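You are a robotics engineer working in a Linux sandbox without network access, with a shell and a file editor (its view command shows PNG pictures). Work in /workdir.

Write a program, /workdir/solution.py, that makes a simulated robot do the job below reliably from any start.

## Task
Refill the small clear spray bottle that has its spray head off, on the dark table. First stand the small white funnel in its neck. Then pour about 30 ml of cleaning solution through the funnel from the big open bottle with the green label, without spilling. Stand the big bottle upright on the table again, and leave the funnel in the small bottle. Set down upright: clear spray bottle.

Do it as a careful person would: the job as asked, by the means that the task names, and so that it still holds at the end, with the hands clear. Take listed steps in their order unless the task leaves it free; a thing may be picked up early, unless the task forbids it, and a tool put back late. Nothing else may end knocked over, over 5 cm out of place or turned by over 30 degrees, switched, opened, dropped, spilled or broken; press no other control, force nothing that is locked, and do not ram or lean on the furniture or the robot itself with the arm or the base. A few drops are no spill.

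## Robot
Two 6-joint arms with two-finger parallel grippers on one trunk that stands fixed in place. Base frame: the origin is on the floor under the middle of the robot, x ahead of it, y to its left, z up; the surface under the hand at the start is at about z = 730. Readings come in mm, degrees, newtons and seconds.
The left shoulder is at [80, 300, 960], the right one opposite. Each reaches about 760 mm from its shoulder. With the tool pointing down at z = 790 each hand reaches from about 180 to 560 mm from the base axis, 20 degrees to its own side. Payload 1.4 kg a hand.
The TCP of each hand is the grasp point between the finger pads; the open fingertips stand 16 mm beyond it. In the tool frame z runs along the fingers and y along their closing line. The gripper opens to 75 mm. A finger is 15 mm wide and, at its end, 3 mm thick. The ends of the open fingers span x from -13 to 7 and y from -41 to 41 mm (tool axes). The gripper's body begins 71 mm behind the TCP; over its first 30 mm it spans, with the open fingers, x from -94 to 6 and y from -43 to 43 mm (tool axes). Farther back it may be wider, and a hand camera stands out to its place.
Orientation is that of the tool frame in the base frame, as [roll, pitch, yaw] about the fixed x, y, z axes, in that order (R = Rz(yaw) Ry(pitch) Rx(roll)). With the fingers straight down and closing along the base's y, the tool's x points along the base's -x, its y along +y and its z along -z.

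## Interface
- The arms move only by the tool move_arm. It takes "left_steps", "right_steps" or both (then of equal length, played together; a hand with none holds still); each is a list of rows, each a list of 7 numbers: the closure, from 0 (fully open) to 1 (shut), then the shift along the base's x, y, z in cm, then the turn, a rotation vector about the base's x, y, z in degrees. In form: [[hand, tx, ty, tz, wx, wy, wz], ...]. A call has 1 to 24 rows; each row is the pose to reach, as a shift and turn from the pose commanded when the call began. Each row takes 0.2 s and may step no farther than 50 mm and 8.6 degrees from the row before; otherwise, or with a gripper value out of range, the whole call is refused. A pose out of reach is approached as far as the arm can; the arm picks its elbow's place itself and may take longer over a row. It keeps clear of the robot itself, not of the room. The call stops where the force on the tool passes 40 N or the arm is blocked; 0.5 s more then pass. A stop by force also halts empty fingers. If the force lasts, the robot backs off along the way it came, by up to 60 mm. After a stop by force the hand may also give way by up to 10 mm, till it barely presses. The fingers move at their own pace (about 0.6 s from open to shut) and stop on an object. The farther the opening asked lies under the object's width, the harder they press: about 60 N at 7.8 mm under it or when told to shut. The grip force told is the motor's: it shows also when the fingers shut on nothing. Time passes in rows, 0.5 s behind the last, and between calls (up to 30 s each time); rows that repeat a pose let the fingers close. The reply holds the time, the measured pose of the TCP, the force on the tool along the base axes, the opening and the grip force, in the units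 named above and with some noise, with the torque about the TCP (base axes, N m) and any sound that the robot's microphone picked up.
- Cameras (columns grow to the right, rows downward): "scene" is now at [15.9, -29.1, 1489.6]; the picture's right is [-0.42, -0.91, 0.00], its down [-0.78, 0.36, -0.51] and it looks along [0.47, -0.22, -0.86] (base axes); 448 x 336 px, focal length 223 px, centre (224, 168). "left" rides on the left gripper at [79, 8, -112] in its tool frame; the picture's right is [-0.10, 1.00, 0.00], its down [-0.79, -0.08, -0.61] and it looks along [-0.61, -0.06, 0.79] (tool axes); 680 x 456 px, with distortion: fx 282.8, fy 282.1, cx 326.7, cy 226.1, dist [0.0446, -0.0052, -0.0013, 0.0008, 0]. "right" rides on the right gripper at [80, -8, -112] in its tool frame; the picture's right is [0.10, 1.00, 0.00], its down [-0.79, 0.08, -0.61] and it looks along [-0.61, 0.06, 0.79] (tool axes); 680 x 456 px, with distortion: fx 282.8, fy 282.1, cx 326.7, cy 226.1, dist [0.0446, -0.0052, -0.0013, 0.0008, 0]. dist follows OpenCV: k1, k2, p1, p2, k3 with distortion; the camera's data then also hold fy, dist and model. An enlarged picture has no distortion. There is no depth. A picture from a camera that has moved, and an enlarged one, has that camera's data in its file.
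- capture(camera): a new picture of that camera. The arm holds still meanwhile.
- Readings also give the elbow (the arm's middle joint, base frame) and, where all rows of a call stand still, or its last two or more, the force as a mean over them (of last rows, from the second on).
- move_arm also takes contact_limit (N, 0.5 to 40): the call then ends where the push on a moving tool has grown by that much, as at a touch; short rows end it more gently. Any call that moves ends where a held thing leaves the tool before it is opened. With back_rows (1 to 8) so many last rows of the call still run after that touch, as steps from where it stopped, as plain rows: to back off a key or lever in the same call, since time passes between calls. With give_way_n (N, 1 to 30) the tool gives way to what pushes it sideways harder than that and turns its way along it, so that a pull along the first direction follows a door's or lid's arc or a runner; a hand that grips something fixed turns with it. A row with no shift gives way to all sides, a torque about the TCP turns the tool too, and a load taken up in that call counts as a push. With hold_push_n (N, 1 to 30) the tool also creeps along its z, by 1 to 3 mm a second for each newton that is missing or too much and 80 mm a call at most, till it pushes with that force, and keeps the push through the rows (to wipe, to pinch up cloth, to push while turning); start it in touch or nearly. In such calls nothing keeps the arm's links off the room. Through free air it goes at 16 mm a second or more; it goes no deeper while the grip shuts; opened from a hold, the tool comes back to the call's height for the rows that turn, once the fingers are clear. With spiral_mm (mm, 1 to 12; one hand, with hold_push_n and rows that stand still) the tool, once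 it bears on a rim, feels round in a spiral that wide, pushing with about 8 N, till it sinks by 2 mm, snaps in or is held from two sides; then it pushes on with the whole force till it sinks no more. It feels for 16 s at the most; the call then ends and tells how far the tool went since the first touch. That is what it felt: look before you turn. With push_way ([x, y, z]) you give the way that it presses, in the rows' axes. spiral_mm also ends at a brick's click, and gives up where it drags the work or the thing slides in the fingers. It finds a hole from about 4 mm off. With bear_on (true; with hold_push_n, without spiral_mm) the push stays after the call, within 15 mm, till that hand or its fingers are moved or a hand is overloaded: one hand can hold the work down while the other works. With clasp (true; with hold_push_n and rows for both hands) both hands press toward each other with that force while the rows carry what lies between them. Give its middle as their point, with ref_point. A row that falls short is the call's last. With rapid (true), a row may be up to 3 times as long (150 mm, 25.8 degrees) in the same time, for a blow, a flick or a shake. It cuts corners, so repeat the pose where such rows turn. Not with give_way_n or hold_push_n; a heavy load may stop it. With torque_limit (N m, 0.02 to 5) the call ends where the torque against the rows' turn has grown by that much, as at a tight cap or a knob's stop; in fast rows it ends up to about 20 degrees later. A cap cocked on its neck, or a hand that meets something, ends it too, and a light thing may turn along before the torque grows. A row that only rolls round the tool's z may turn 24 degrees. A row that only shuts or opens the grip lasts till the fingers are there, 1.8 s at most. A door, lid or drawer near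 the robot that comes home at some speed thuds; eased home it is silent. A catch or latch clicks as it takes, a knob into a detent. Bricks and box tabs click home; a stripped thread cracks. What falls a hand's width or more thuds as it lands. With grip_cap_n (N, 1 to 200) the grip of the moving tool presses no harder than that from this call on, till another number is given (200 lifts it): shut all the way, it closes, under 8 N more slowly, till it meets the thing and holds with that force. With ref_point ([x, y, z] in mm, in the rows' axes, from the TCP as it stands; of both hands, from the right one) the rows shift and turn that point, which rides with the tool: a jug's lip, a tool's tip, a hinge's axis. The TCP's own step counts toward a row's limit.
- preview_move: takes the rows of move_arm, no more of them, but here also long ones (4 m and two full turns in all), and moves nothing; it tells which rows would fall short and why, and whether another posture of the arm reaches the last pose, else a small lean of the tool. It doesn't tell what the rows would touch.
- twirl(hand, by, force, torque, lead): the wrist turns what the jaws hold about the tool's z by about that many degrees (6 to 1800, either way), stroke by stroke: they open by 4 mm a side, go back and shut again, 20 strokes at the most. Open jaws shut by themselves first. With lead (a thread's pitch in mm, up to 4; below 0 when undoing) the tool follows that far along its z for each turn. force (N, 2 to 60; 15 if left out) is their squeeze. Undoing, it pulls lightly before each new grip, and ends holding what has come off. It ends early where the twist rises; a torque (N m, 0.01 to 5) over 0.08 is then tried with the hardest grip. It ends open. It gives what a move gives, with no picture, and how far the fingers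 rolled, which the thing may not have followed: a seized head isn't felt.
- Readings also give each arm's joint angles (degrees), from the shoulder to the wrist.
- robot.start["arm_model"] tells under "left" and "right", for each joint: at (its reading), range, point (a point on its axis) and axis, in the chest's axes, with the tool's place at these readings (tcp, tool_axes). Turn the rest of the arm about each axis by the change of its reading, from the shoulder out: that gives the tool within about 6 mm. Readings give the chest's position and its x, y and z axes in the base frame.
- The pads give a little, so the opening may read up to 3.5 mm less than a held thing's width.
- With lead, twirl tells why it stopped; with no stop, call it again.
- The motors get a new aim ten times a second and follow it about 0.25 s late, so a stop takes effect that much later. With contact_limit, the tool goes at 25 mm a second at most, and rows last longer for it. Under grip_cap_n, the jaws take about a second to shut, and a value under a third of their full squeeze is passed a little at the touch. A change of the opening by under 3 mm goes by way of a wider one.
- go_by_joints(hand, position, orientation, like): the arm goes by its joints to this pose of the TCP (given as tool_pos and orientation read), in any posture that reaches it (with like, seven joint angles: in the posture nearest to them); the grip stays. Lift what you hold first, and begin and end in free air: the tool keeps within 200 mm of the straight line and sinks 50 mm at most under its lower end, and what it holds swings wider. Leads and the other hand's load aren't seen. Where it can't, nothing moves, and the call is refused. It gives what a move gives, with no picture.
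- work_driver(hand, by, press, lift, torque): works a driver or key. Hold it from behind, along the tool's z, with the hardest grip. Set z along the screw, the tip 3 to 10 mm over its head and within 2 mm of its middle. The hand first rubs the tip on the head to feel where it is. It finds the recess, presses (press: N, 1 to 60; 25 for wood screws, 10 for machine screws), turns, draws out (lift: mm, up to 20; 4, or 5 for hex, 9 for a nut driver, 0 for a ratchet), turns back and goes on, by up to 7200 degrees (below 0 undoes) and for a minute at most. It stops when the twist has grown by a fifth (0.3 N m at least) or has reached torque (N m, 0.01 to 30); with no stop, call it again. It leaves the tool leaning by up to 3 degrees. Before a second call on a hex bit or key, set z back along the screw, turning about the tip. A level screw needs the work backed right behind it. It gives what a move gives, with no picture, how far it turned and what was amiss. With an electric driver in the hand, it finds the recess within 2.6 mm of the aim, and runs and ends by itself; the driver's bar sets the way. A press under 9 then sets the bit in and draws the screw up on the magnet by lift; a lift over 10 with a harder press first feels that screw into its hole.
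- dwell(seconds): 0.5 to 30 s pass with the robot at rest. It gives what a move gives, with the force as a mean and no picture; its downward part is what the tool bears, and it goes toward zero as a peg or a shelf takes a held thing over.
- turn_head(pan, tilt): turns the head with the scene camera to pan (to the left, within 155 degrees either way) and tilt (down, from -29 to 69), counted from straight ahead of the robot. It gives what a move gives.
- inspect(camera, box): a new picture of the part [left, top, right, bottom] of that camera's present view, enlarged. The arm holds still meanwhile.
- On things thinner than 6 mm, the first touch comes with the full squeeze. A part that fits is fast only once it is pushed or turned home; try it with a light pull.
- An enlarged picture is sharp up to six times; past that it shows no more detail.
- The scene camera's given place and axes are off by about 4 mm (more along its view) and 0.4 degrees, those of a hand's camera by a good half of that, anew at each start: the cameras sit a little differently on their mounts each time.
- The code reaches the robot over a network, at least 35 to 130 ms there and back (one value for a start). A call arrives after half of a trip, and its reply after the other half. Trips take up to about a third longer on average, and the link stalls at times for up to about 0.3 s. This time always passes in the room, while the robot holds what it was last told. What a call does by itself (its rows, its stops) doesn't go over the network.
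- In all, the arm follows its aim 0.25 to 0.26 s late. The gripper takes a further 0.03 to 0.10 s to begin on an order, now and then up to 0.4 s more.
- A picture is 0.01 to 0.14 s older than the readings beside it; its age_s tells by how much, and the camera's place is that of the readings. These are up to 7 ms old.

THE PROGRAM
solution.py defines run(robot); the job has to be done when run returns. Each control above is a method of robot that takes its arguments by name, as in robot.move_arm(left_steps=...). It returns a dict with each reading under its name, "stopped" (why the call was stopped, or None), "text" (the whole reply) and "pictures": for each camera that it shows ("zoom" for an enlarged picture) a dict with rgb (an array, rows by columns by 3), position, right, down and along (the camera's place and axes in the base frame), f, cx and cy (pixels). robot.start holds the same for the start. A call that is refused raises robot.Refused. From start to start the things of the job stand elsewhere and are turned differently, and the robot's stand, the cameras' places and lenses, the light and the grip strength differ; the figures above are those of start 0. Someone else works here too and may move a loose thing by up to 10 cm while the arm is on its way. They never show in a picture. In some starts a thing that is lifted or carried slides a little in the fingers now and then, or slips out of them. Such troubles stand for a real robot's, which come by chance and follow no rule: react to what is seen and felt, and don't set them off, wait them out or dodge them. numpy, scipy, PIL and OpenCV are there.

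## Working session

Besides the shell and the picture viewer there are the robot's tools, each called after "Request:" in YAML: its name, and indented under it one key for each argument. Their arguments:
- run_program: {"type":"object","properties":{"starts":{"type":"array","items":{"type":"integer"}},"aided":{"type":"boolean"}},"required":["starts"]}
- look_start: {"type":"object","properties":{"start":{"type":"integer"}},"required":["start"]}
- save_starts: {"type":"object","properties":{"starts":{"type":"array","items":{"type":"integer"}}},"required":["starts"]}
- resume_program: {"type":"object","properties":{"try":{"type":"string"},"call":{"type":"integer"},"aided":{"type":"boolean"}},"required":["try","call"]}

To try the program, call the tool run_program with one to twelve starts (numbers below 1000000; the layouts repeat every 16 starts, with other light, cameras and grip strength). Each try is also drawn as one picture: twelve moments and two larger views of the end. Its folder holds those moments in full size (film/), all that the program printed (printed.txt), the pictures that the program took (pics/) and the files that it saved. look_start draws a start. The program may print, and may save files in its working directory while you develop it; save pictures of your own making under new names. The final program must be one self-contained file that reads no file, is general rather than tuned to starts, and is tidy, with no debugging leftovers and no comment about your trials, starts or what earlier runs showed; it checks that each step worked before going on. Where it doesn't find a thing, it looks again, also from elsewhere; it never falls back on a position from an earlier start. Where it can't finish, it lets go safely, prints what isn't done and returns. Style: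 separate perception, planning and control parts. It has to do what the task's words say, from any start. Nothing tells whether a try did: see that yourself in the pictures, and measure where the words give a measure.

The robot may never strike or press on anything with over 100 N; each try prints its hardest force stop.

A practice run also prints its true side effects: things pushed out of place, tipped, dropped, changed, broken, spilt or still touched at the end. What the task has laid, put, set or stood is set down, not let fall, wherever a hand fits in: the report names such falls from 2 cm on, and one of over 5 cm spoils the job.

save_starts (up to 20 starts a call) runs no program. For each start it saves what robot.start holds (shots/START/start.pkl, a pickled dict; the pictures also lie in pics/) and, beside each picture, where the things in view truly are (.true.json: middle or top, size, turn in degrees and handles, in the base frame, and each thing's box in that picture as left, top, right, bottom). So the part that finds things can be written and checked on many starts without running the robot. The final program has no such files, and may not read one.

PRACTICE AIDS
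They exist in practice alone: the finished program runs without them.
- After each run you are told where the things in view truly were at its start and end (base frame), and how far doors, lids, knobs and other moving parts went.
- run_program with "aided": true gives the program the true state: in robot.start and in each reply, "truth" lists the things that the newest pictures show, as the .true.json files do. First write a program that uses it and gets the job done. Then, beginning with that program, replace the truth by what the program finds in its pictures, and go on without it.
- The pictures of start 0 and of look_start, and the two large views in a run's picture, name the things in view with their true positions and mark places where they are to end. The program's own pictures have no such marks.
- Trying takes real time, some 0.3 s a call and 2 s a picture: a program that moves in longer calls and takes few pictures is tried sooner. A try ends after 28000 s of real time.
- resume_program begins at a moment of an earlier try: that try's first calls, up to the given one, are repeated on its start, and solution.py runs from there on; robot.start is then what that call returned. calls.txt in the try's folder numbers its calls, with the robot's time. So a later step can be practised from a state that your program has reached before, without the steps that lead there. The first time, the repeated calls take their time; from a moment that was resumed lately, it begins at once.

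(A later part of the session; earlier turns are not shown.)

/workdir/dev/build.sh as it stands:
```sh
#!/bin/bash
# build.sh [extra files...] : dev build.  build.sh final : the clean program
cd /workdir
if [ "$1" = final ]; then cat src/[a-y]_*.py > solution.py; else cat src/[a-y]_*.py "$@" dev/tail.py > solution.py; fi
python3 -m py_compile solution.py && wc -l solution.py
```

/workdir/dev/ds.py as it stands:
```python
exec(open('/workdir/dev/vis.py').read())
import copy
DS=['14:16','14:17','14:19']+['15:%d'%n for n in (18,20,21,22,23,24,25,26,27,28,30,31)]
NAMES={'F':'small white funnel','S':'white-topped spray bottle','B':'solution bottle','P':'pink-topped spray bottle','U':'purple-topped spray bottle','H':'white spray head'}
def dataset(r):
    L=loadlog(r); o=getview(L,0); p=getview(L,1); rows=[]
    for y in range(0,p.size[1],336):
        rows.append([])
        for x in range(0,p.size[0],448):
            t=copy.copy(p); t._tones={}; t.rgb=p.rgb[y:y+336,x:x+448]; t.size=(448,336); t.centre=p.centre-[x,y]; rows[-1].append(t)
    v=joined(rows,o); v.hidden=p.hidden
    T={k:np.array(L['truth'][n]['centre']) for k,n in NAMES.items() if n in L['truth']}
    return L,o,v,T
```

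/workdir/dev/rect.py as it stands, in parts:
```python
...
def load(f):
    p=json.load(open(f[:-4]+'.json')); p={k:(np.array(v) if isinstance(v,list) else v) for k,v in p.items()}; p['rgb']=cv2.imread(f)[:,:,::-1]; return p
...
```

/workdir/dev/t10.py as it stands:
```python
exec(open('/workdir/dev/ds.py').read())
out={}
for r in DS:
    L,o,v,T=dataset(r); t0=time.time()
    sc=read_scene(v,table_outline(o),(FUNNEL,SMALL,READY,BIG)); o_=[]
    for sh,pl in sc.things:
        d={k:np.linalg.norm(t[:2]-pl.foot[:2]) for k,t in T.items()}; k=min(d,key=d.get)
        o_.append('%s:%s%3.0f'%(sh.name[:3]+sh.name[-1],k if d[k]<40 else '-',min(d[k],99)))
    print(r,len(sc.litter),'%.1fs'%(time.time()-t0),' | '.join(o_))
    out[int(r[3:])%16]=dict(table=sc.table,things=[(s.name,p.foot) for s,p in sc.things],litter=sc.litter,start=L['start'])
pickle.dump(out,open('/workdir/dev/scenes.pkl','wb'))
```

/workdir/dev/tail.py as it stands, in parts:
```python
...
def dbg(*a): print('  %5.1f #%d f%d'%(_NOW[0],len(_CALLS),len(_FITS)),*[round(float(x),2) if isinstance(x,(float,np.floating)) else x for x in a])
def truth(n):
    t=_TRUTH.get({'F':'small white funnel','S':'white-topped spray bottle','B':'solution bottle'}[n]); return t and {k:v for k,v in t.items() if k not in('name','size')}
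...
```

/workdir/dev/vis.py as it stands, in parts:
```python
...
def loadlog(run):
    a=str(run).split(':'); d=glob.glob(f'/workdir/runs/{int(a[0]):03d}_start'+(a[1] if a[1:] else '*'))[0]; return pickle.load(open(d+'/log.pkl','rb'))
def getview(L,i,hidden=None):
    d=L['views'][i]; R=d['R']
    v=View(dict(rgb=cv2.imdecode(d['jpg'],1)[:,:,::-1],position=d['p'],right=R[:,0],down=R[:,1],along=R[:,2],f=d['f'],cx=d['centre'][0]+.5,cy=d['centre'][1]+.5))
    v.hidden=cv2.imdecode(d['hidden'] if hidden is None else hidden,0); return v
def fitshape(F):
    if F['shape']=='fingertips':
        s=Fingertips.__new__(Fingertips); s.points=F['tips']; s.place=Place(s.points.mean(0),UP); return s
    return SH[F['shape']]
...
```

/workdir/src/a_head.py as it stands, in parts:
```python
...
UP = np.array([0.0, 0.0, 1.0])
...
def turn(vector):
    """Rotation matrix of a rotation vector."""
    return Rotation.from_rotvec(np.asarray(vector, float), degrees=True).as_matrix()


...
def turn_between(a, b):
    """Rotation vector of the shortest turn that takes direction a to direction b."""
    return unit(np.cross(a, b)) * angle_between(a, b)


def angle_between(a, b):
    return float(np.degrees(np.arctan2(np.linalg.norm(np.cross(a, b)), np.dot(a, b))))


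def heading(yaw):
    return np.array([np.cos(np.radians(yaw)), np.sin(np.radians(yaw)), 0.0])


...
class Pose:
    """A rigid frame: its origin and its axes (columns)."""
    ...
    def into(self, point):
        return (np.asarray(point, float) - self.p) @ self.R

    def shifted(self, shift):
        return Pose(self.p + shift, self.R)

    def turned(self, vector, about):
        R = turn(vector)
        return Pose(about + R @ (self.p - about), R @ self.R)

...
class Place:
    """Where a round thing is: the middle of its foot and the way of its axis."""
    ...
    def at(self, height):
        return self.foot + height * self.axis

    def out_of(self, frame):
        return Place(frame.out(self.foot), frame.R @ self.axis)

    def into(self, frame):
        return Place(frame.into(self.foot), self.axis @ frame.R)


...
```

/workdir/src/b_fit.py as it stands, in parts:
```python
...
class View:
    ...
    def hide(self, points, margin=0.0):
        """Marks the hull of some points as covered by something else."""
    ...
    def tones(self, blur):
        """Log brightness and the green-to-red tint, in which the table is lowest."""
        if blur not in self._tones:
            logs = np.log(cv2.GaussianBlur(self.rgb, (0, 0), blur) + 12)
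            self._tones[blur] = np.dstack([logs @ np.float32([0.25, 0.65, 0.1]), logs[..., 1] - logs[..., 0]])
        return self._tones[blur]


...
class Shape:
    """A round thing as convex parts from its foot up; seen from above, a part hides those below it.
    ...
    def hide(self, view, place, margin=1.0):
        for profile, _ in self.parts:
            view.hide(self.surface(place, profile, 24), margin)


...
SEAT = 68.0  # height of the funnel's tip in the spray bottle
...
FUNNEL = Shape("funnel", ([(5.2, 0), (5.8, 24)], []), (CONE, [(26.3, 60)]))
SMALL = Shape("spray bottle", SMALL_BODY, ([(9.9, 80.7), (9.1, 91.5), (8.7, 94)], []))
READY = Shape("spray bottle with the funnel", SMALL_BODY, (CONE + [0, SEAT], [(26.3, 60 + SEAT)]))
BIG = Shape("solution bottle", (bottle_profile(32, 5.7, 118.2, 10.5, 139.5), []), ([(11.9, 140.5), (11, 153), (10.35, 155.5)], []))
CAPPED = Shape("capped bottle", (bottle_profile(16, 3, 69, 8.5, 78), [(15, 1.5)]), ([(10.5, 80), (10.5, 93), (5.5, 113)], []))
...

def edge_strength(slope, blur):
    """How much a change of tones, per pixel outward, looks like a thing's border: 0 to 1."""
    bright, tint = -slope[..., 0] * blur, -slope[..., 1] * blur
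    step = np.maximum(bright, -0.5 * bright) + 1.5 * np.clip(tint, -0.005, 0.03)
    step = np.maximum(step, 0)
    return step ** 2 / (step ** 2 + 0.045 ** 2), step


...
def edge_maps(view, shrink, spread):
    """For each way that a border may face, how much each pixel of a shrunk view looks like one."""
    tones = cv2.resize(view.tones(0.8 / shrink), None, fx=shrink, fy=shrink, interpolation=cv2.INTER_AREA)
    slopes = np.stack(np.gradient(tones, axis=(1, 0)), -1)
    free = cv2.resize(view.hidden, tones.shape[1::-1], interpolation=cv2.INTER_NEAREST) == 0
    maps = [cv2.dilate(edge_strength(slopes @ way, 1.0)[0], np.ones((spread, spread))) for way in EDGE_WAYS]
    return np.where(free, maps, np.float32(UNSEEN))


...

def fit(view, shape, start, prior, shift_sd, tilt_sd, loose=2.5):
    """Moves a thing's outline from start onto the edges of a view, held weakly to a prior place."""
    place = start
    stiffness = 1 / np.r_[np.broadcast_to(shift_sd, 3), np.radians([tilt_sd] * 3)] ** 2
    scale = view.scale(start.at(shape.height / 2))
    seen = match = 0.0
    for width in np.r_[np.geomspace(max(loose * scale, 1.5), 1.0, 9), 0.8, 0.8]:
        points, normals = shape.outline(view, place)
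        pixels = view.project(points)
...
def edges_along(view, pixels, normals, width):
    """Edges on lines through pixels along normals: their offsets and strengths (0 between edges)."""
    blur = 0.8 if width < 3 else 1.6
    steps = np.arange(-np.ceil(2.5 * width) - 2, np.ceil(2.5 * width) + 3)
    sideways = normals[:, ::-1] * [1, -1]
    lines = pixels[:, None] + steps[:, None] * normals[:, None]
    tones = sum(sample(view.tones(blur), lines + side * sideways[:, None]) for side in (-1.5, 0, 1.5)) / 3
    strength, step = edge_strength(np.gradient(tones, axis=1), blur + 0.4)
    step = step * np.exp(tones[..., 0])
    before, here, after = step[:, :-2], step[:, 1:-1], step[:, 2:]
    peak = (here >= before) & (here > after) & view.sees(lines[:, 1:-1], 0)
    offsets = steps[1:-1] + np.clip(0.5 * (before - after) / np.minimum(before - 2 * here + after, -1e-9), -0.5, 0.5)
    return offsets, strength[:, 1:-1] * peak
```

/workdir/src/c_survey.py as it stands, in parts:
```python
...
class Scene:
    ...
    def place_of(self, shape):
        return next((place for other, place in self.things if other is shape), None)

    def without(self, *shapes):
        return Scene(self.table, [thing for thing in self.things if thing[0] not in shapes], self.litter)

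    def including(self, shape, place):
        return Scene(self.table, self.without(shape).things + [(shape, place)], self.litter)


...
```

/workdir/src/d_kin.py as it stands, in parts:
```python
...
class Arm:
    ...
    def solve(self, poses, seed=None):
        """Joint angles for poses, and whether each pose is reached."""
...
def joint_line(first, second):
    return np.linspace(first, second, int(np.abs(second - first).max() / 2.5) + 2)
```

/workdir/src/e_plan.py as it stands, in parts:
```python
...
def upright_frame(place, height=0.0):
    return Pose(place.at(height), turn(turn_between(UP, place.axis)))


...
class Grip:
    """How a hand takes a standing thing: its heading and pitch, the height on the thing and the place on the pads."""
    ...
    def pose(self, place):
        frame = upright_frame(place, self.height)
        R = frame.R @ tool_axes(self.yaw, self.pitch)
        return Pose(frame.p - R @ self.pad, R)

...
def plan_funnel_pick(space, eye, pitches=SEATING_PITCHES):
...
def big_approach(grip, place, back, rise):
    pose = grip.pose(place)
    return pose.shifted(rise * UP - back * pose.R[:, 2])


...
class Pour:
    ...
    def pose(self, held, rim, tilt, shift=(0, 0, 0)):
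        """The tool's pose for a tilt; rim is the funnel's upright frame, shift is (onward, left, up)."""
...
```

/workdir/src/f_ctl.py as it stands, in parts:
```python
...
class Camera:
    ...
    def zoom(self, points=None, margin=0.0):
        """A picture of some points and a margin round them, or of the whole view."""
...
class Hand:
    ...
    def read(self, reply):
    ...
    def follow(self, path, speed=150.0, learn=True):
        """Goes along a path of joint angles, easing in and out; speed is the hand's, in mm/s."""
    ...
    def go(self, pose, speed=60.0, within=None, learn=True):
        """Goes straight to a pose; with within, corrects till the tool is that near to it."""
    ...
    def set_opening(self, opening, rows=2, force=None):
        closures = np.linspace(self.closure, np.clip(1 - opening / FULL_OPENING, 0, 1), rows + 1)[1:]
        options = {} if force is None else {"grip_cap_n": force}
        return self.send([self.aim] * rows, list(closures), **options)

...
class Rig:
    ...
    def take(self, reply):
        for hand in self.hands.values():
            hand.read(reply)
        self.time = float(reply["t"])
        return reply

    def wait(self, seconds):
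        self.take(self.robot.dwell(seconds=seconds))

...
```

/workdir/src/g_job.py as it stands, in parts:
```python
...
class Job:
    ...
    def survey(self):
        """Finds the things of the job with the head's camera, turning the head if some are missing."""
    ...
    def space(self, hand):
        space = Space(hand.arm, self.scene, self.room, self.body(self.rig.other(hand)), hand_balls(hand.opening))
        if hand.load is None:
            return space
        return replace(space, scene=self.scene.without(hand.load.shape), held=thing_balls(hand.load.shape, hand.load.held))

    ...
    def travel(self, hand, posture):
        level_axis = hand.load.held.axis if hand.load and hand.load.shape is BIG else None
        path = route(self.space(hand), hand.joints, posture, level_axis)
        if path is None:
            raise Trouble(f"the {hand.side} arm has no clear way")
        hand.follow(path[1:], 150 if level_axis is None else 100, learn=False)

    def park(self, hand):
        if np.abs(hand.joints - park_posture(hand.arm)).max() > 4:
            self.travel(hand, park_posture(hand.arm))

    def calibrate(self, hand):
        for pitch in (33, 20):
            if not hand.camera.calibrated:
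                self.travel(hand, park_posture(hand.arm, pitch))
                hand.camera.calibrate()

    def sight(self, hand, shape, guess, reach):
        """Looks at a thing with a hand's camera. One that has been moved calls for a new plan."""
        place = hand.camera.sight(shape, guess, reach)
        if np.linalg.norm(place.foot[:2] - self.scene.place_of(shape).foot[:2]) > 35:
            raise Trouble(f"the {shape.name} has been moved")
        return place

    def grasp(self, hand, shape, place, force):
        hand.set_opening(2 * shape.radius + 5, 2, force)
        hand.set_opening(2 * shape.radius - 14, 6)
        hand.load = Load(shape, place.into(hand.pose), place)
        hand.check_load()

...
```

View /workdir/dev/m.png

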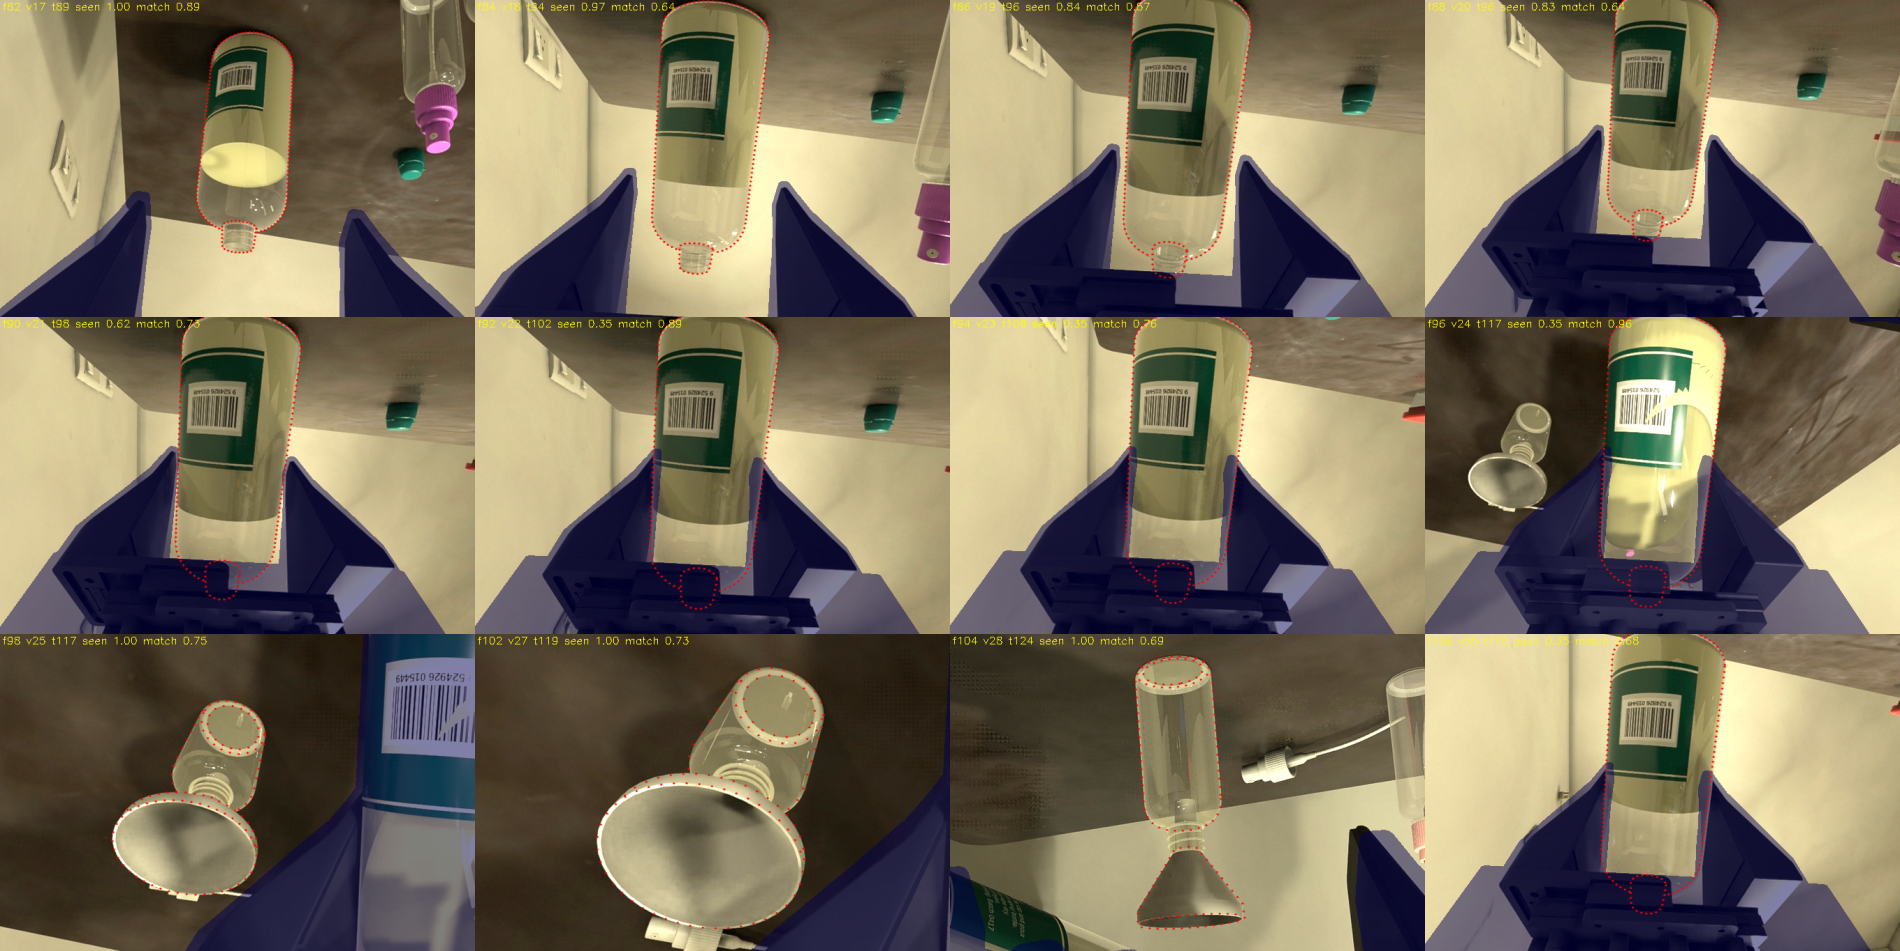

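```bash
cd /workdir && python3 - <<'E'
p='src/b_fit.py'; s=open(p).read()
s=s.replace('''def edge_strength(slope, blur):
    """How much a change of tones, per pixel outward, looks like a thing's border: 0 to 1."""
    bright, tint = -slope[..., 0] * blur, -slope[..., 1] * blur
    step = np.maximum(bright, -0.5 * bright) + 1.5 * np.clip(tint, -0.005, 0.03)
''','''def edge_strength(tones, slope, blur):
    """How much a change of tones, per pixel outward, looks like a thing's border: 0 to 1.

    The things are lighter than the table and darker than the walls.
    """
    bright, tint = -slope[..., 0] * blur, -slope[..., 1] * blur
    step = np.maximum(bright, -bright * np.clip(2 * tones[..., 0] - 8.9, 0.5, 1.2)) + 1.5 * np.clip(tint, -0.005, 0.03)
''')
s=s.replace("edge_strength(slopes @ way, 1.0)","edge_strength(tones, slopes @ way, 1.0)").replace("edge_strength(np.gradient(tones, axis=1), blur + 0.4)","edge_strength(tones, np.gradient(tones, axis=1), blur + 0.4)")
s=s.replace('''BIG = Shape(''','''READY_BOTTLE, READY_FUNNEL = Shape("bottle's body", READY.parts[0]), Shape("funnel's cone", READY.parts[1])
BIG = Shape(''')
s=s.replace('''def fit(view, shape, start,''','''def fit_apart(view, ready):
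    """The places of the spray bottle and of the funnel, which may lean in its neck, from their common place."""
    funnel = fit(view, READY_FUNNEL, ready, ready, 3, 5, loose=3.0).place
    READY_FUNNEL.hide(view, funnel)
    return fit(view, READY_BOTTLE, ready, ready, 3, 2, loose=1.5).place, funnel


def fit(view, shape, start,''')
open(p,'w').write(s)
E
cat > dev/refit.py <<'E'
# refit.py run [shape] : repeats the logged fits with the present code
exec(open('/workdir/dev/vis.py').read())
L=loadlog(sys.argv[1])
for i,F in enumerate(L['fits']):
    if L['views'][F['view']]['cam']=='scene' or (sys.argv[2:] and not F['shape'].startswith(sys.argv[2])): continue
    v=getview(L,F['view'],F['hidden']); r=fit(v,fitshape(F),Place(*F['start']),Place(*F['prior']),*F['a'],**F['k'])
    print(i,F['shape'][:14],'%.2f -> %.2f'%(F['match'],r.match),r.place.foot-F['foot'],np.degrees(r.place.axis-F['axis'])[:2])
    if F['shape']==READY.name:
        b,f=fit_apart(v,r.place); print('     ',r.place.foot,b.foot,np.degrees(b.axis[:2]),'funnel',upright_frame(b,128).into(f.at(128)),np.degrees(f.axis[:2]))
E
python3 dev/refit.py 17 s | awk 'NR%1==0' | cut -c1-150 | tail -52; OMP_NUM_THREADS=1 python3 dev/t10.py | cut -c1-120
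```

```text
38 spray bottle 0.91 -> 0.91 [-0.02 -0.01  0.07] [-0.01 -0.  ]
39 spray bottle 0.91 -> 0.91 [-0.02 -0.02  0.07] [-0.01 -0.  ]
42 spray bottle 0.92 -> 0.93 [ 0.01 -0.   -0.03] [0.   0.01]
43 spray bottle 0.92 -> 0.93 [ 0.01 -0.   -0.03] [0.   0.01]
46 spray bottle 0.90 -> 0.90 [ 0.   -0.   -0.01] [0.   0.01]
47 spray bottle 0.90 -> 0.90 [ 0.   -0.   -0.01] [0.   0.01]
50 spray bottle 0.90 -> 0.92 [-0.01  0.   -0.  ] [ 0.01 -0.  ]
51 spray bottle 0.90 -> 0.92 [-0.02  0.    0.01] [ 0.01 -0.  ]
54 spray bottle 0.90 -> 0.91 [-0.  0. -0.] [0. 0.]
55 spray bottle 0.90 -> 0.91 [-0.  0.  0.] [0. 0.]
79 spray bottle w 0.77 -> 0.79 [0.04 0.05 0.02] [-0.05 -0.01]
      [407.75 -68.29 724.94] [407.53 -68.38 724.96] [-0.03 -0.51] funnel [-1.36 -1.56  0.  ] [-1.72 -1.81]
80 spray bottle w 0.75 -> 0.79 [0.32 0.82 0.36] [-0.31 -0.59]
      [407.75 -68.29 724.95] [407.53 -68.39 724.96] [-0.03 -0.51] funnel [-1.36 -1.56  0.01] [-1.72 -1.81]
81 solution bottl 0.89 -> 0.91 [ 0.02  0.   -0.02] [-0.01 -0.  ]
82 solution bottl 0.89 -> 0.91 [ 0.02  0.   -0.02] [-0.01 -0.  ]
83 solution bottl 0.64 -> 0.80 [-0.02  0.01 -0.02] [ 0.11 -0.07]
84 solution bottl 0.64 -> 0.80 [-0.02  0.01 -0.02] [ 0.11 -0.07]
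85 solution bottl 0.57 -> 0.77 [0.34 0.04 0.06] [-0.98 -0.16]
86 solution bottl 0.57 -> 0.76 [0.34 0.04 0.03] [-0.89 -0.15]
87 solution bottl 0.63 -> 0.79 [0.3  0.04 0.08] [-0.93 -0.2 ]
88 solution bottl 0.64 -> 0.79 [0.3  0.04 0.07] [-0.93 -0.2 ]
89 solution bottl 0.73 -> 0.85 [0.05 0.05 0.07] [-0.32 -0.19]
90 solution bottl 0.73 -> 0.86 [0.08 0.04 0.09] [-0.39 -0.19]
91 solution bottl 0.89 -> 0.96 [ 0.01  0.17 -0.17] [ 0.37 -0.41]
92 solution bottl 0.89 -> 0.96 [ 0.    0.16 -0.16] [ 0.38 -0.4 ]
93 solution bottl 0.76 -> 0.89 [-0.1   0.05 -0.12] [ 0.4  -0.33]
94 solution bottl 0.76 -> 0.89 [-0.1   0.05 -0.12] [ 0.38 -0.33]
95 solution bottl 0.96 -> 0.96 [-0.    0.    0.01] [ 0.04 -0.  ]
96 solution bottl 0.96 -> 0.96 [-0.01  0.01  0.  ] [0.03 0.  ]
97 spray bottle w 0.74 -> 0.69 [0.05 0.08 0.16] [-0.02  0.01]
      [409.   -84.8  731.08] [408.72 -84.32 732.33] [2.83 0.33] funnel [-1.02 -0.83 -0.41] [ 0.9  -1.93]
98 spray bottle w 0.75 -> 0.73 [-0.12 -0.39 -0.88] [ 0.29 -0.36]
      [408.83 -85.27 730.05] [408.72 -84.35 732.25] [2.83 0.3 ] funnel [-0.99 -0.82 -0.35] [ 1.11 -2.08]
99 solution bottl 0.98 -> 0.98 [ 0.01 -0.01  0.01] [-0.04 -0.  ]
100 solution bottl 0.98 -> 0.98 [ 0.01 -0.01  0.01] [-0.04 -0.  ]
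101 spray bottle w 0.73 -> 0.74 [-0.01 -0.02 -0.03] [ 0.   -0.01]
      [409.52 -86.26 731.14] [409.42 -85.68 732.92] [3.03 0.7 ] funnel [-0.95 -1.83 -1.14] [ 1.02 -0.97]
102 spray bottle w 0.73 -> 0.73 [-0.01 -0.01 -0.02] [ 0.   -0.01]
      [409.53 -86.26 731.16] [409.42 -85.68 732.92] [3.03 0.7 ] funnel [-0.95 -1.83 -1.13] [ 1.02 -0.97]
103 spray bottle w 0.68 -> 0.68 [ 0.13  0.27 -0.06] [-0.17 -0.35]
      [408.02 -67.57 724.22] [407.61 -68.19 724.47] [-0.01 -0.64] funnel [-2.24 -4.04 -0.52] [-2.46 -2.18]
104 spray bottle w 0.69 -> 0.70 [ 0.12  0.24 -0.07] [-0.16 -0.33]
      [408.02 -67.6  724.21] [407.61 -68.19 724.46] [-0.01 -0.64] funnel [-2.24 -4.04 -0.51] [-2.46 -2.19]
105 solution bottl 0.68 -> 0.81 [-0.83 -0.24  0.74] [-0.62  0.05]
106 solution bottl 0.68 -> 0.80 [-0.8  -0.23  0.73] [-0.64  0.04]
107 solution bottl 0.77 -> 0.91 [-0.02  0.11 -0.07] [ 0.19 -0.36]
108 solution bottl 0.77 -> 0.87 [-0.04  0.09 -0.05] [ 0.17 -0.35]
109 solution bottl 0.85 -> 0.87 [-0.04  0.1  -0.01] [ 0.09 -0.36]
110 solution bottl 0.85 -> 0.89 [-0.04  0.11 -0.02] [ 0.1  -0.36]
14:16 211 13.8s spre:S  4 | sole:B  4 | cape:U  6 | cape:P  5 | funl:F  4
14:17 230 11.5s sole:B  8 | spre:S  7 | cape:U  8 | cape:P  7 | funl:F  7
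14:19 18 7.7s sole:B  7 | cape:U  7 | spre:S  6 | cape:P  6 | funl:F  7
15:18 218 11.7s spre:S  3 | sole:B  3 | cape:P  4 | funl:F  4 | cape:U  4
15:20 223 13.1s cape:U  3 | sole:B  3 | spre:S  4 | cape:P  3 | funl:F  3
15:21 226 10.5s spre:S  5 | cape:P  6 | cape:U  5 | funl:F  5 | sole:B  7
15:22 231 9.7s funl:F  7 | spre:S  8 | sole:B  9 | cape:U  9 | cape:P  9
15:23 287 10.5s funl:F  8 | sole:B 12 | spre:S  9 | cape:U 12 | cape:P 11
15:24 234 9.9s spre:S  4 | sole:B  3 | funl:F  5 | cape:P  4 | cape:U  5
15:25 228 10.0s spre:S  3 | cape:U  4 | cape:P  4 | funl:F  1 | sole:B  3
15:26 221 10.0s cape:P  3 | spre:S  3 | sole:B  2 | cape:- 57 | funl:F  3
15:27 207 10.9s sole:B  4 | spre:S  2 | funl:F  3 | cape:P  4 | cape:U  5
15:28 19 6.6s spre:S  6 | sole:B 10 | cape:U  8 | cape:P  7 | funl:F  9
15:30 222 10.8s sole:B  3 | cape:U  5 | spre:S  4 | cape:P  5 | funl:F  3
15:31 223 9.2s sole:B  7 | spre:S  5 | cape:P  6 | cape:U  6 | funl:F  5
```

```bash
cd /workdir && cat > dev/e12.py <<'E'

def resumed_job(robot,n,run,call):
    import pickle,glob
    robot.start=pickle.load(open(f'/workdir/shots/{n}/start.pkl','rb'))
    L=pickle.load(open(glob.glob(f'/workdir/runs/{run:03d}_*')[0]+'/log.pkl','rb'))
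    robot.start.update(L['start']); job=Job(robot); rig=job.rig
    for name,k,r in L['calls'][:call]:
        if name=='move_arm':
            for s,h in rig.hands.items():
                if s+'_steps' in k:
                    row=k[s+'_steps'][-1]; h.aim=Pose(h.aim.p+10*np.array(row[1:4]),turn(row[4:])@h.aim.R); h.closure=row[0]
            rig.take(r)
    for h in rig.hands.values(): h.command=h.arm.solve([h.aim],h.joints)[0][0]
    return job
def run(robot):
    job=resumed_job(robot,8,17,173); job.survey(); L,R=job.hands['left'],job.hands['right']
    ready=job.scene.place_of(READY); full=job.scene
    job.scene=full.without(READY).including(FUNNEL,Place(ready.at(SEAT),UP))
    pick=plan_funnel_pick(job.space(L),L.camera.mount.p)[0]
    job.calibrate(L); job.travel(L,pick.posture)
    place=ready
    for rise in (55,20,0,0):
        place=L.camera.sight(READY,place,30 if rise>50 else 8); f=Place(place.at(SEAT),place.axis)
        L.go(pick.how.pose(f).shifted(rise*UP),60)
    job.grasp(L,FUNNEL,f,12); L.go(L.pose.shifted(70*place.axis),40); job.scene=full.without(READY); job.park(L)
    job.scene=full.without(READY).including(SMALL,ready)
    grip=Grip(30,42,52,(-3,0,0)); job.calibrate(R)
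    job.travel(R,R.arm.solve([big_approach(grip,ready,60,70)])[0][0]); place=ready
    for k,step in enumerate(((50,20),(25,0),(0,0),(0,0))):
        place=R.camera.sight(SMALL,place,30 if k==0 else 8); R.go(big_approach(grip,place,*step),60)
    R.set_opening(44,2,25); R.set_opening(25,6); dbg(R.opening)
    R.go(R.pose.shifted(110*UP),80)
    R.go(R.pose.turned(-30*np.cross(UP,heading(30)),R.pose.p).shifted([0,60,0]),80)
    q=R.joints.copy(); sign=-np.sign(q[5]); q[5]=sign*116
    R.follow(joint_line(R.joints,q)[1:],120); job.rig.wait(2)
    held=place.into(grip.pose(place)); b=held.out_of(R.pose); dbg('tilt',angle_between(b.axis,UP))
    want=R.pose.turned(turn_between(b.axis,-UP)*0.45,R.pose.p)
    try: R.go(want,100)
    except Trouble as t: print(t)
    dbg('tilt',angle_between(held.out_of(R.pose).axis,UP))
    for k in range(3): job.rig.wait(4); R.camera.zoom(); dbg(truth('S'))
E
dev/build.sh dev/e12.py
```

```text
1668 solution.py
```

Request:
resume_program:
  try: "017_start8"
  call: 173
  aided: true

```text
start 8: the program ran to its end; ended at 247 s after 41 calls; force stops 0; side effects: funnel is still touched; picture: runs/018_start8/film.png
truly, at the start (base frame, mm): small white funnel middle [262.0, 12.0, 760.0], turned 65.0 degrees; white-topped spray bottle middle [416.0, -78.0, 777.0], turned 13.0 degrees; solution bottle middle [683.0, -223.0, 808.0], turned 38.0 degrees; dark table top [600.0, 292.0, 730.0], turned 180.0 degrees; white spray button middle [427.0, -220.0, 741.0], slid to -0.0 (shut 0.0, open 5.0); pink spray button middle [533.0, -146.0, 837.0], slid to -0.0 (shut 0.0, open 5.0); white spray head middle [458.0, -214.0, 740.0], turned 102.0 degrees; pink spray head middle [533.0, -146.0, 805.0], turned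 -140.0 degrees; pink-topped spray bottle middle [533.0, -146.0, 776.0], turned -140.0 degrees; dip tube of the white head middle [507.0, -200.0, 736.0], turned to 0.2 degrees (shut -32.0, open 32.0); purple spray button middle [589.0, -137.0, 837.0], slid to -0.0 (shut 0.0, open 5.0); dip tube of the pink head middle [536.0, -144.0, 756.0], turned to -0.1 degrees (shut -32.0, open 32.0); purple spray head middle [589.0, -137.0, 805.0], turned -30.0 degrees; purple-topped spray bottle middle [589.0, -137.0, 776.0], turned -30.0 degrees; dip tube of the purple head middle [585.0, -139.0, 756.0], turned to -0.1 degrees (shut -32.0, open 32.0); blue spray button middle [470.0, 650.0, 837.0], slid to -0.0 (shut 0.0, open 5.0)
truly, at the end (base frame, mm): small white funnel middle [228.0, 294.0, 1065.0], turned 61.0 degrees; white-topped spray bottle middle [416.0, -78.0, 777.0], turned 13.0 degrees; solution bottle middle [685.0, -221.0, 808.0], turned 34.0 degrees; dark table top [600.0, 292.0, 730.0], turned 180.0 degrees; pink-topped spray bottle middle [533.0, -146.0, 776.0], turned -140.0 degrees; dip tube of the pink head middle [536.0, -144.0, 756.0], turned to -0.1 degrees (shut -32.0, open 32.0); pink spray head middle [533.0, -146.0, 805.0], turned -140.0 degrees; white spray head middle [458.0, -214.0, 740.0], turned 102.0 degrees; white spray button middle [427.0, -220.0, 741.0], slid to -0.0 (shut 0.0, open 5.0); pink spray button middle [533.0, -146.0, 837.0], slid to -0.0 (shut 0.0, open 5.0); dip tube of the white head middle [507.0, -200.0, 736.0], turned to 0.2 degrees (shut -32.0, open 32.0); dip tube of the purple head middle [585.0, -139.0, 756.0], turned to -0.1 degrees (shut -32.0, open 32.0); purple-topped spray bottle middle [589.0, -137.0, 776.0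], turned -30.0 degrees; purple spray head middle [589.0, -137.0, 805.0], turned -30.0 degrees; purple spray button middle [589.0, -137.0, 837.0], slid to -0.0 (shut 0.0, open 5.0)
truly, parts that move: white spray button slides from 0 (shut) to 5 (open) mm: -0 at the start, -0 to -0 on the way, -0 at the end; pink spray button slides from 0 (shut) to 5 (open) mm: -0 at the start, -0 to -0 on the way, -0 at the end; dip tube of the white head turns from -32 (shut) to 32 (open) degrees: 0.2 at the start, 0.2 to 0.2 on the way, 0.2 at the end; purple spray button slides from 0 (shut) to 5 (open) mm: -0 at the start, -0 to -0 on the way, -0 at the end; dip tube of the pink head turns from -32 (shut) to 32 (open) degrees: -0.1 at the start, -0.1 to -0.1 on the way, -0.1 at the end; dip tube of the purple head turns from -32 (shut) to 32 (open) degrees: -0.1 at the start, -0.1 to -0.1 on the way, -0.1 at the end; blue spray button slides from 0 (shut) to 5 (open) mm: -0 at the start, -0 to -0 on the way, -0 at the end; flip lid of the solution bottle turns from 0 (shut) to 150 (open) degrees: -0 at the start, -0 to -0 on the way, -0 at the end
  211.4 #15 f23 travel left [ 294.2  297.1 1128. ] lag [-0.7 -0.3  0.2 -0.  -0.4 -0.4]
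  211.4 #16 f24 calibrate True [  74.3   11.7 -110.9] s1.00 m0.80
  216.1 #17 f24 travel left [408.1 -79.8 966.9] lag [ 0.1 -0.4  0.  -0.2 -0.3  0.2]
  216.1 #18 f26 sight left spray bottle with the funnel [417.3 -81.6 734. ] [ 0.6 -2.3] s0.50 m0.65 S[416, -78, 777] t0
  218.3 #19 f26    go err [-1.3  0.   3.3] [-0.3 -0.2 -0.1]
  218.3 #20 f28 sight left spray bottle with the funnel [418.1 -84.7 736.8] [-1.6  0.6] s0.75 m0.67 S[416, -78, 777] t0
  220.1 #21 f28    go err [-0.4  0.4 -5.7] [0.6 0.6 0.2]
  220.1 #22 f30 sight left spray bottle with the funnel [417.5 -82.7 739.5] [-1.4  1.2] s0.94 m0.65 S[416, -78, 777] t0
  221.5 #23 f30    go err [-0.2 -1.  -0.4] [ 0.2 -0.1  0.2]
  221.5 #24 f32 sight left spray bottle with the funnel [417.4 -82.1 739.3] [-1.4  1.2] s1.00 m0.67 S[416, -78, 777] t0
  222.7 #25 f32    go err [-1.2  0.7 -1.8] [ 0.   0.  -0.1]
  226.2 #28 f34 held [-6.8  0.   0.4] [-27.6  -0.6 -50.2] s0.78 m0.83 open 50.7 9.4 | at [415.9 -81.5 836.9] t3.1 F[416, -78, 828] t3
  229.3 #29 f34    go err [-0.3  2.  -5.1] [ 0.3  0.2 -0. ]
  234.2 #30 f34 travel left [ 223.1  295.7 1094.2] lag [-0.  -0.7 -0.5  0.3  0.2  0.1]
  236.4 #31 f34 travel right [ 293.5 -294.5 1129.9] lag [ 0.1  0.  -0.6  0.6 -0.2 -0.2]
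  236.4 #32 f35 calibrate True [  75.6   -9.3 -111.1] s1.00 m0.95
  240.2 #33 f35 travel right [ 370.7 -104.4  889.5] lag [-0.1  0.  -0.1  0.4  0.   0. ]
  240.2 #34 f37 sight right spray bottle [410.6 -83.2 719.1] [3.1 0.5] s0.41 m0.85 S[416, -78, 777] t0
  242.7 #35 f37    go err [-0.8  0.5 -1.4] [-0.1 -0.2 -0.2]
  242.7 #36 f39 sight right spray bottle [412.9 -85.  719.6] [5.2 1.8] s1.00 m0.66 S[416, -78, 777] t0
  244.7 #37 f39    go err [-1.6 -1.8 -1. ] [-0.1  0.2  0.2]
  244.7 #38 f41 sight right spray bottle [414.4 -84.5 721.1] [5.5 1.9] s1.00 m0.64 S[416, -78, 777] t0
  246.3 #39 f41    go err [-1.3 -0.8  0.2] [-0.1  0.2 -0. ]
Traceback (most recent call last):
  File "solution.py", line 1665, in run
    try: _run(_Proxy(robot))
         ~~~~^^^^^^^^^^^^^^^
  File "solution.py", line 1590, in run
    place=R.camera.sight(SMALL,place,30 if k==0 else 8); R.go(big_approach(grip,place,*step),60)
  File "solution.py", line 1644, in g
    r=f(self,*a,**k); after(self,r,*a,**k); return r
  File "solution.py", line 1075, in sight
    raise Trouble(f"the {shape.name} isn't where it was")
<run_path>.Trouble: the spray bottle isn't where it was

real 120 cpu 15
```

```bash
cd /workdir && sed -i 's/for k,step in enumerate(((50,20),(25,0),(0,0),(0,0))):/for k,step in enumerate(((50,20),(25,0),(0,0))):/' dev/e12.py && dev/build.sh dev/e12.py
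```

```text
1668 solution.py
```

Request:
resume_program:
  try: "017_start8"
  call: 173
  aided: true

```text
start 8: the program ran to its end; ended at 282 s after 52 calls; force stops 0; side effects: white sprayer tipped; spilled 31 ml or g; white sprayer was pushed out of place; white sprayer is still touched; funnel is still touched; something was spilt; picture: runs/019_start8/film.png
truly, at the start (base frame, mm): small white funnel middle [262.0, 12.0, 760.0], turned 65.0 degrees; white-topped spray bottle middle [416.0, -78.0, 777.0], turned 13.0 degrees; solution bottle middle [683.0, -223.0, 808.0], turned 38.0 degrees; dark table top [600.0, 292.0, 730.0], turned 180.0 degrees; white spray button middle [427.0, -220.0, 741.0], slid to -0.0 (shut 0.0, open 5.0); pink spray button middle [533.0, -146.0, 837.0], slid to -0.0 (shut 0.0, open 5.0); white spray head middle [458.0, -214.0, 740.0], turned 102.0 degrees; pink spray head middle [533.0, -146.0, 805.0], turned -140.0 degrees; pink-topped spray bottle middle [533.0, -146.0, 776.0], turned -140.0 degrees; dip tube of the white head middle [507.0, -200.0, 736.0], turned to 0.2 degrees (shut -32.0, open 32.0); purple spray button middle [589.0, -137.0, 837.0], slid to -0.0 (shut 0.0, open 5.0); dip tube of the pink head middle [536.0, -144.0, 756.0], turned to -0.1 degrees (shut -32.0, open 32.0); purple spray head middle [589.0, -137.0, 805.0], turned -30.0 degrees; purple-topped spray bottle middle [589.0, -137.0, 776.0], turned -30.0 degrees; dip tube of the purple head middle [585.0, -139.0, 756.0], turned to -0.1 degrees (shut -32.0, open 32.0); blue spray button middle [470.0, 650.0, 837.0], slid to -0.0 (shut 0.0, open 5.0)
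truly, at the end (base frame, mm): small white funnel middle [228.0, 293.0, 1062.0], turned 61.0 degrees; white-topped spray bottle middle [450.0, -45.0, 957.0], turned 78.0 degrees; solution bottle middle [685.0, -221.0, 808.0], turned 34.0 degrees; dark table top [600.0, 292.0, 730.0], turned 180.0 degrees; pink spray button middle [533.0, -146.0, 837.0], slid to -0.0 (shut 0.0, open 5.0); pink spray head middle [533.0, -146.0, 805.0], turned -140.0 degrees; purple spray button middle [589.0, -137.0, 837.0], slid to -0.0 (shut 0.0, open 5.0); purple spray head middle [589.0, -137.0, 805.0], turned -30.0 degrees; pink-topped spray bottle middle [533.0, -146.0, 776.0], turned -140.0 degrees; dip tube of the pink head middle [536.0, -144.0, 756.0], turned to -0.1 degrees (shut -32.0, open 32.0); purple-topped spray bottle middle [589.0, -137.0, 776.0], turned -30.0 degrees; dip tube of the purple head middle [585.0, -139.0, 756.0], turned to -0.1 degrees (shut -32.0, open 32.0); white spray head middle [458.0, -214.0, 740.0], turned 102.0 degrees; white spray button middle [427.0, -220.0, 741.0], slid to -0.0 (shut 0.0, open 5.0); flip lid of the solution bottle middle [750.0, -30.0, 750.0], turned to -0.0 degrees (shut 0.0, open 150.0); teal cap middle [750.0, -30.0, 740.0], turned 180.0 degrees
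truly, parts that move: white spray button slides from 0 (shut) to 5 (open) mm: -0 at the start, -0 to -0 on the way, -0 at the end; pink spray button slides from 0 (shut) to 5 (open) mm: -0 at the start, -0 to -0 on the way, -0 at the end; dip tube of the white head turns from -32 (shut) to 32 (open) degrees: 0.2 at the start, 0.2 to 0.2 on the way, 0.2 at the end; purple spray button slides from 0 (shut) to 5 (open) mm: -0 at the start, -0 to -0 on the way, -0 at the end; dip tube of the pink head turns from -32 (shut) to 32 (open) degrees: -0.1 at the start, -0.1 to -0.1 on the way, -0.1 at the end; dip tube of the purple head turns from -32 (shut) to 32 (open) degrees: -0.1 at the start, -0.1 to -0.1 on the way, -0.1 at the end; blue spray button slides from 0 (shut) to 5 (open) mm: -0 at the start, -0 to -0 on the way, -0 at the end; flip lid of the solution bottle turns from 0 (shut) to 150 (open) degrees: -0 at the start, -0 to -0 on the way, -0 at the end
6.8 1128.6] lag [-0.6 -0.3  0.   0.2 -0.3 -0.3]
  211.9 #16 f24 calibrate True [  74.3   11.7 -111. ] s1.00 m0.80
  216.7 #17 f24 travel left [408.3 -79.5 965.5] lag [ 0.1 -0.3  0.1 -0.2 -0.2  0.3]
  216.7 #18 f26 sight left spray bottle with the funnel [417.2 -81.8 735.5] [ 0.2 -1.5] s0.49 m0.67 S[416, -78, 777] t0
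  218.9 #19 f26    go err [-1.7  0.3 -0.2] [ 0.   0.2 -0.3]
  218.9 #20 f28 sight left spray bottle with the funnel [417.7 -84.7 738.9] [-1.8  1.4] s0.77 m0.77 S[416, -78, 777] t0
  220.8 #21 f28    go err [ 0.3 -0.2 -2.5] [ 0.1  0.5 -0. ]
  220.8 #22 f30 sight left spray bottle with the funnel [417.8 -82.1 739.2] [-1.4  1.2] s0.89 m0.67 S[416, -78, 777] t0
  222.2 #23 f30    go err [-0.8 -1.3  4.2] [-0.5 -0.5 -0. ]
  222.2 #24 f32 sight left spray bottle with the funnel [417.  -81.7 738.5] [-1.3  1.1] s0.94 m0.72 S[416, -78, 777] t0
  223.4 #25 f32    go err [-2.6  1.1 -0.7] [ 0.1  0.2 -0. ]
  227.0 #28 f34 held [-7.4 -0.   1.1] [-27.2  -0.3 -50.4] s0.78 m0.82 open 50.7 9.4 | at [416.8 -82.  836.5] t2.9 F[417, -78, 828] t2
  230.1 #29 f34    go err [ 0.7  0.4 -1.2] [ 0.1  0.1 -0.1]
  235.0 #30 f34 travel left [ 223.   294.2 1091.7] lag [ 0.6 -0.9  0.2 -0.1  0.4  0.6]
  237.3 #31 f34 travel right [ 292.3 -294.3 1129.5] lag [ 0.6 -0.5 -0.1  0.4  0.6  0.3]
  237.3 #32 f35 calibrate True [  75.6   -9.3 -111.2] s1.00 m0.95
  241.1 #33 f35 travel right [ 369.9 -103.2  889.1] lag [ 0.  -0.2  0.4 -0.2 -0.4  0.2]
  241.1 #34 f37 sight right spray bottle [409.9 -84.1 719.2] [3.5 0.7] s0.40 m0.93 S[416, -78, 777] t0
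  243.4 #35 f37    go err [-2.4 -0.3 -2.3] [-0.5  0.2 -0.2]
  243.4 #36 f39 sight right spray bottle [413.3 -84.6 720. ] [4.7 1.3] s1.00 m0.69 S[416, -78, 777] t0
  245.4 #37 f39    go err [-0.2 -1.   0.2] [ 0.2 -0.  -0.1]
  245.4 #38 f41 sight right spray bottle [414.8 -84.1 721.1] [4.9 1.4] s1.00 m0.66 S[416, -78, 777] t0
  247.0 #39 f41    go err [-0.4  0.2  0.5] [-0.   0.1  0.2]
  251.2 #41 f41 36.6
  253.8 #42 f41    go err [-2.6 -1.5 -3.6] [-0.4  0.7  0.1]
  257.3 #43 f41    go err [-1.4 -1.1 -3.1] [-0.5  0.9  0.4]
  268.6 #46 f41 tilt 97.6
the right arm can't reach [454. -45. 941.]
  268.6 #46 f41 tilt 97.6
  273.1 #48 f41 {'centre': [450.0, -45.0, 957.0], 'yaw': 78.0, 'tilt': 101, 'foot_top_z': [925.0, 989.0]}
  277.8 #50 f41 {'centre': [450.0, -45.0, 957.0], 'yaw': 78.0, 'tilt': 101, 'foot_top_z': [925.0, 989.0]}
  282.4 #52 f41 {'centre': [450.0, -45.0, 957.0], 'yaw': 78.0, 'tilt': 101, 'foot_top_z': [925.0, 990.0]}
real 267 cpu 15
```

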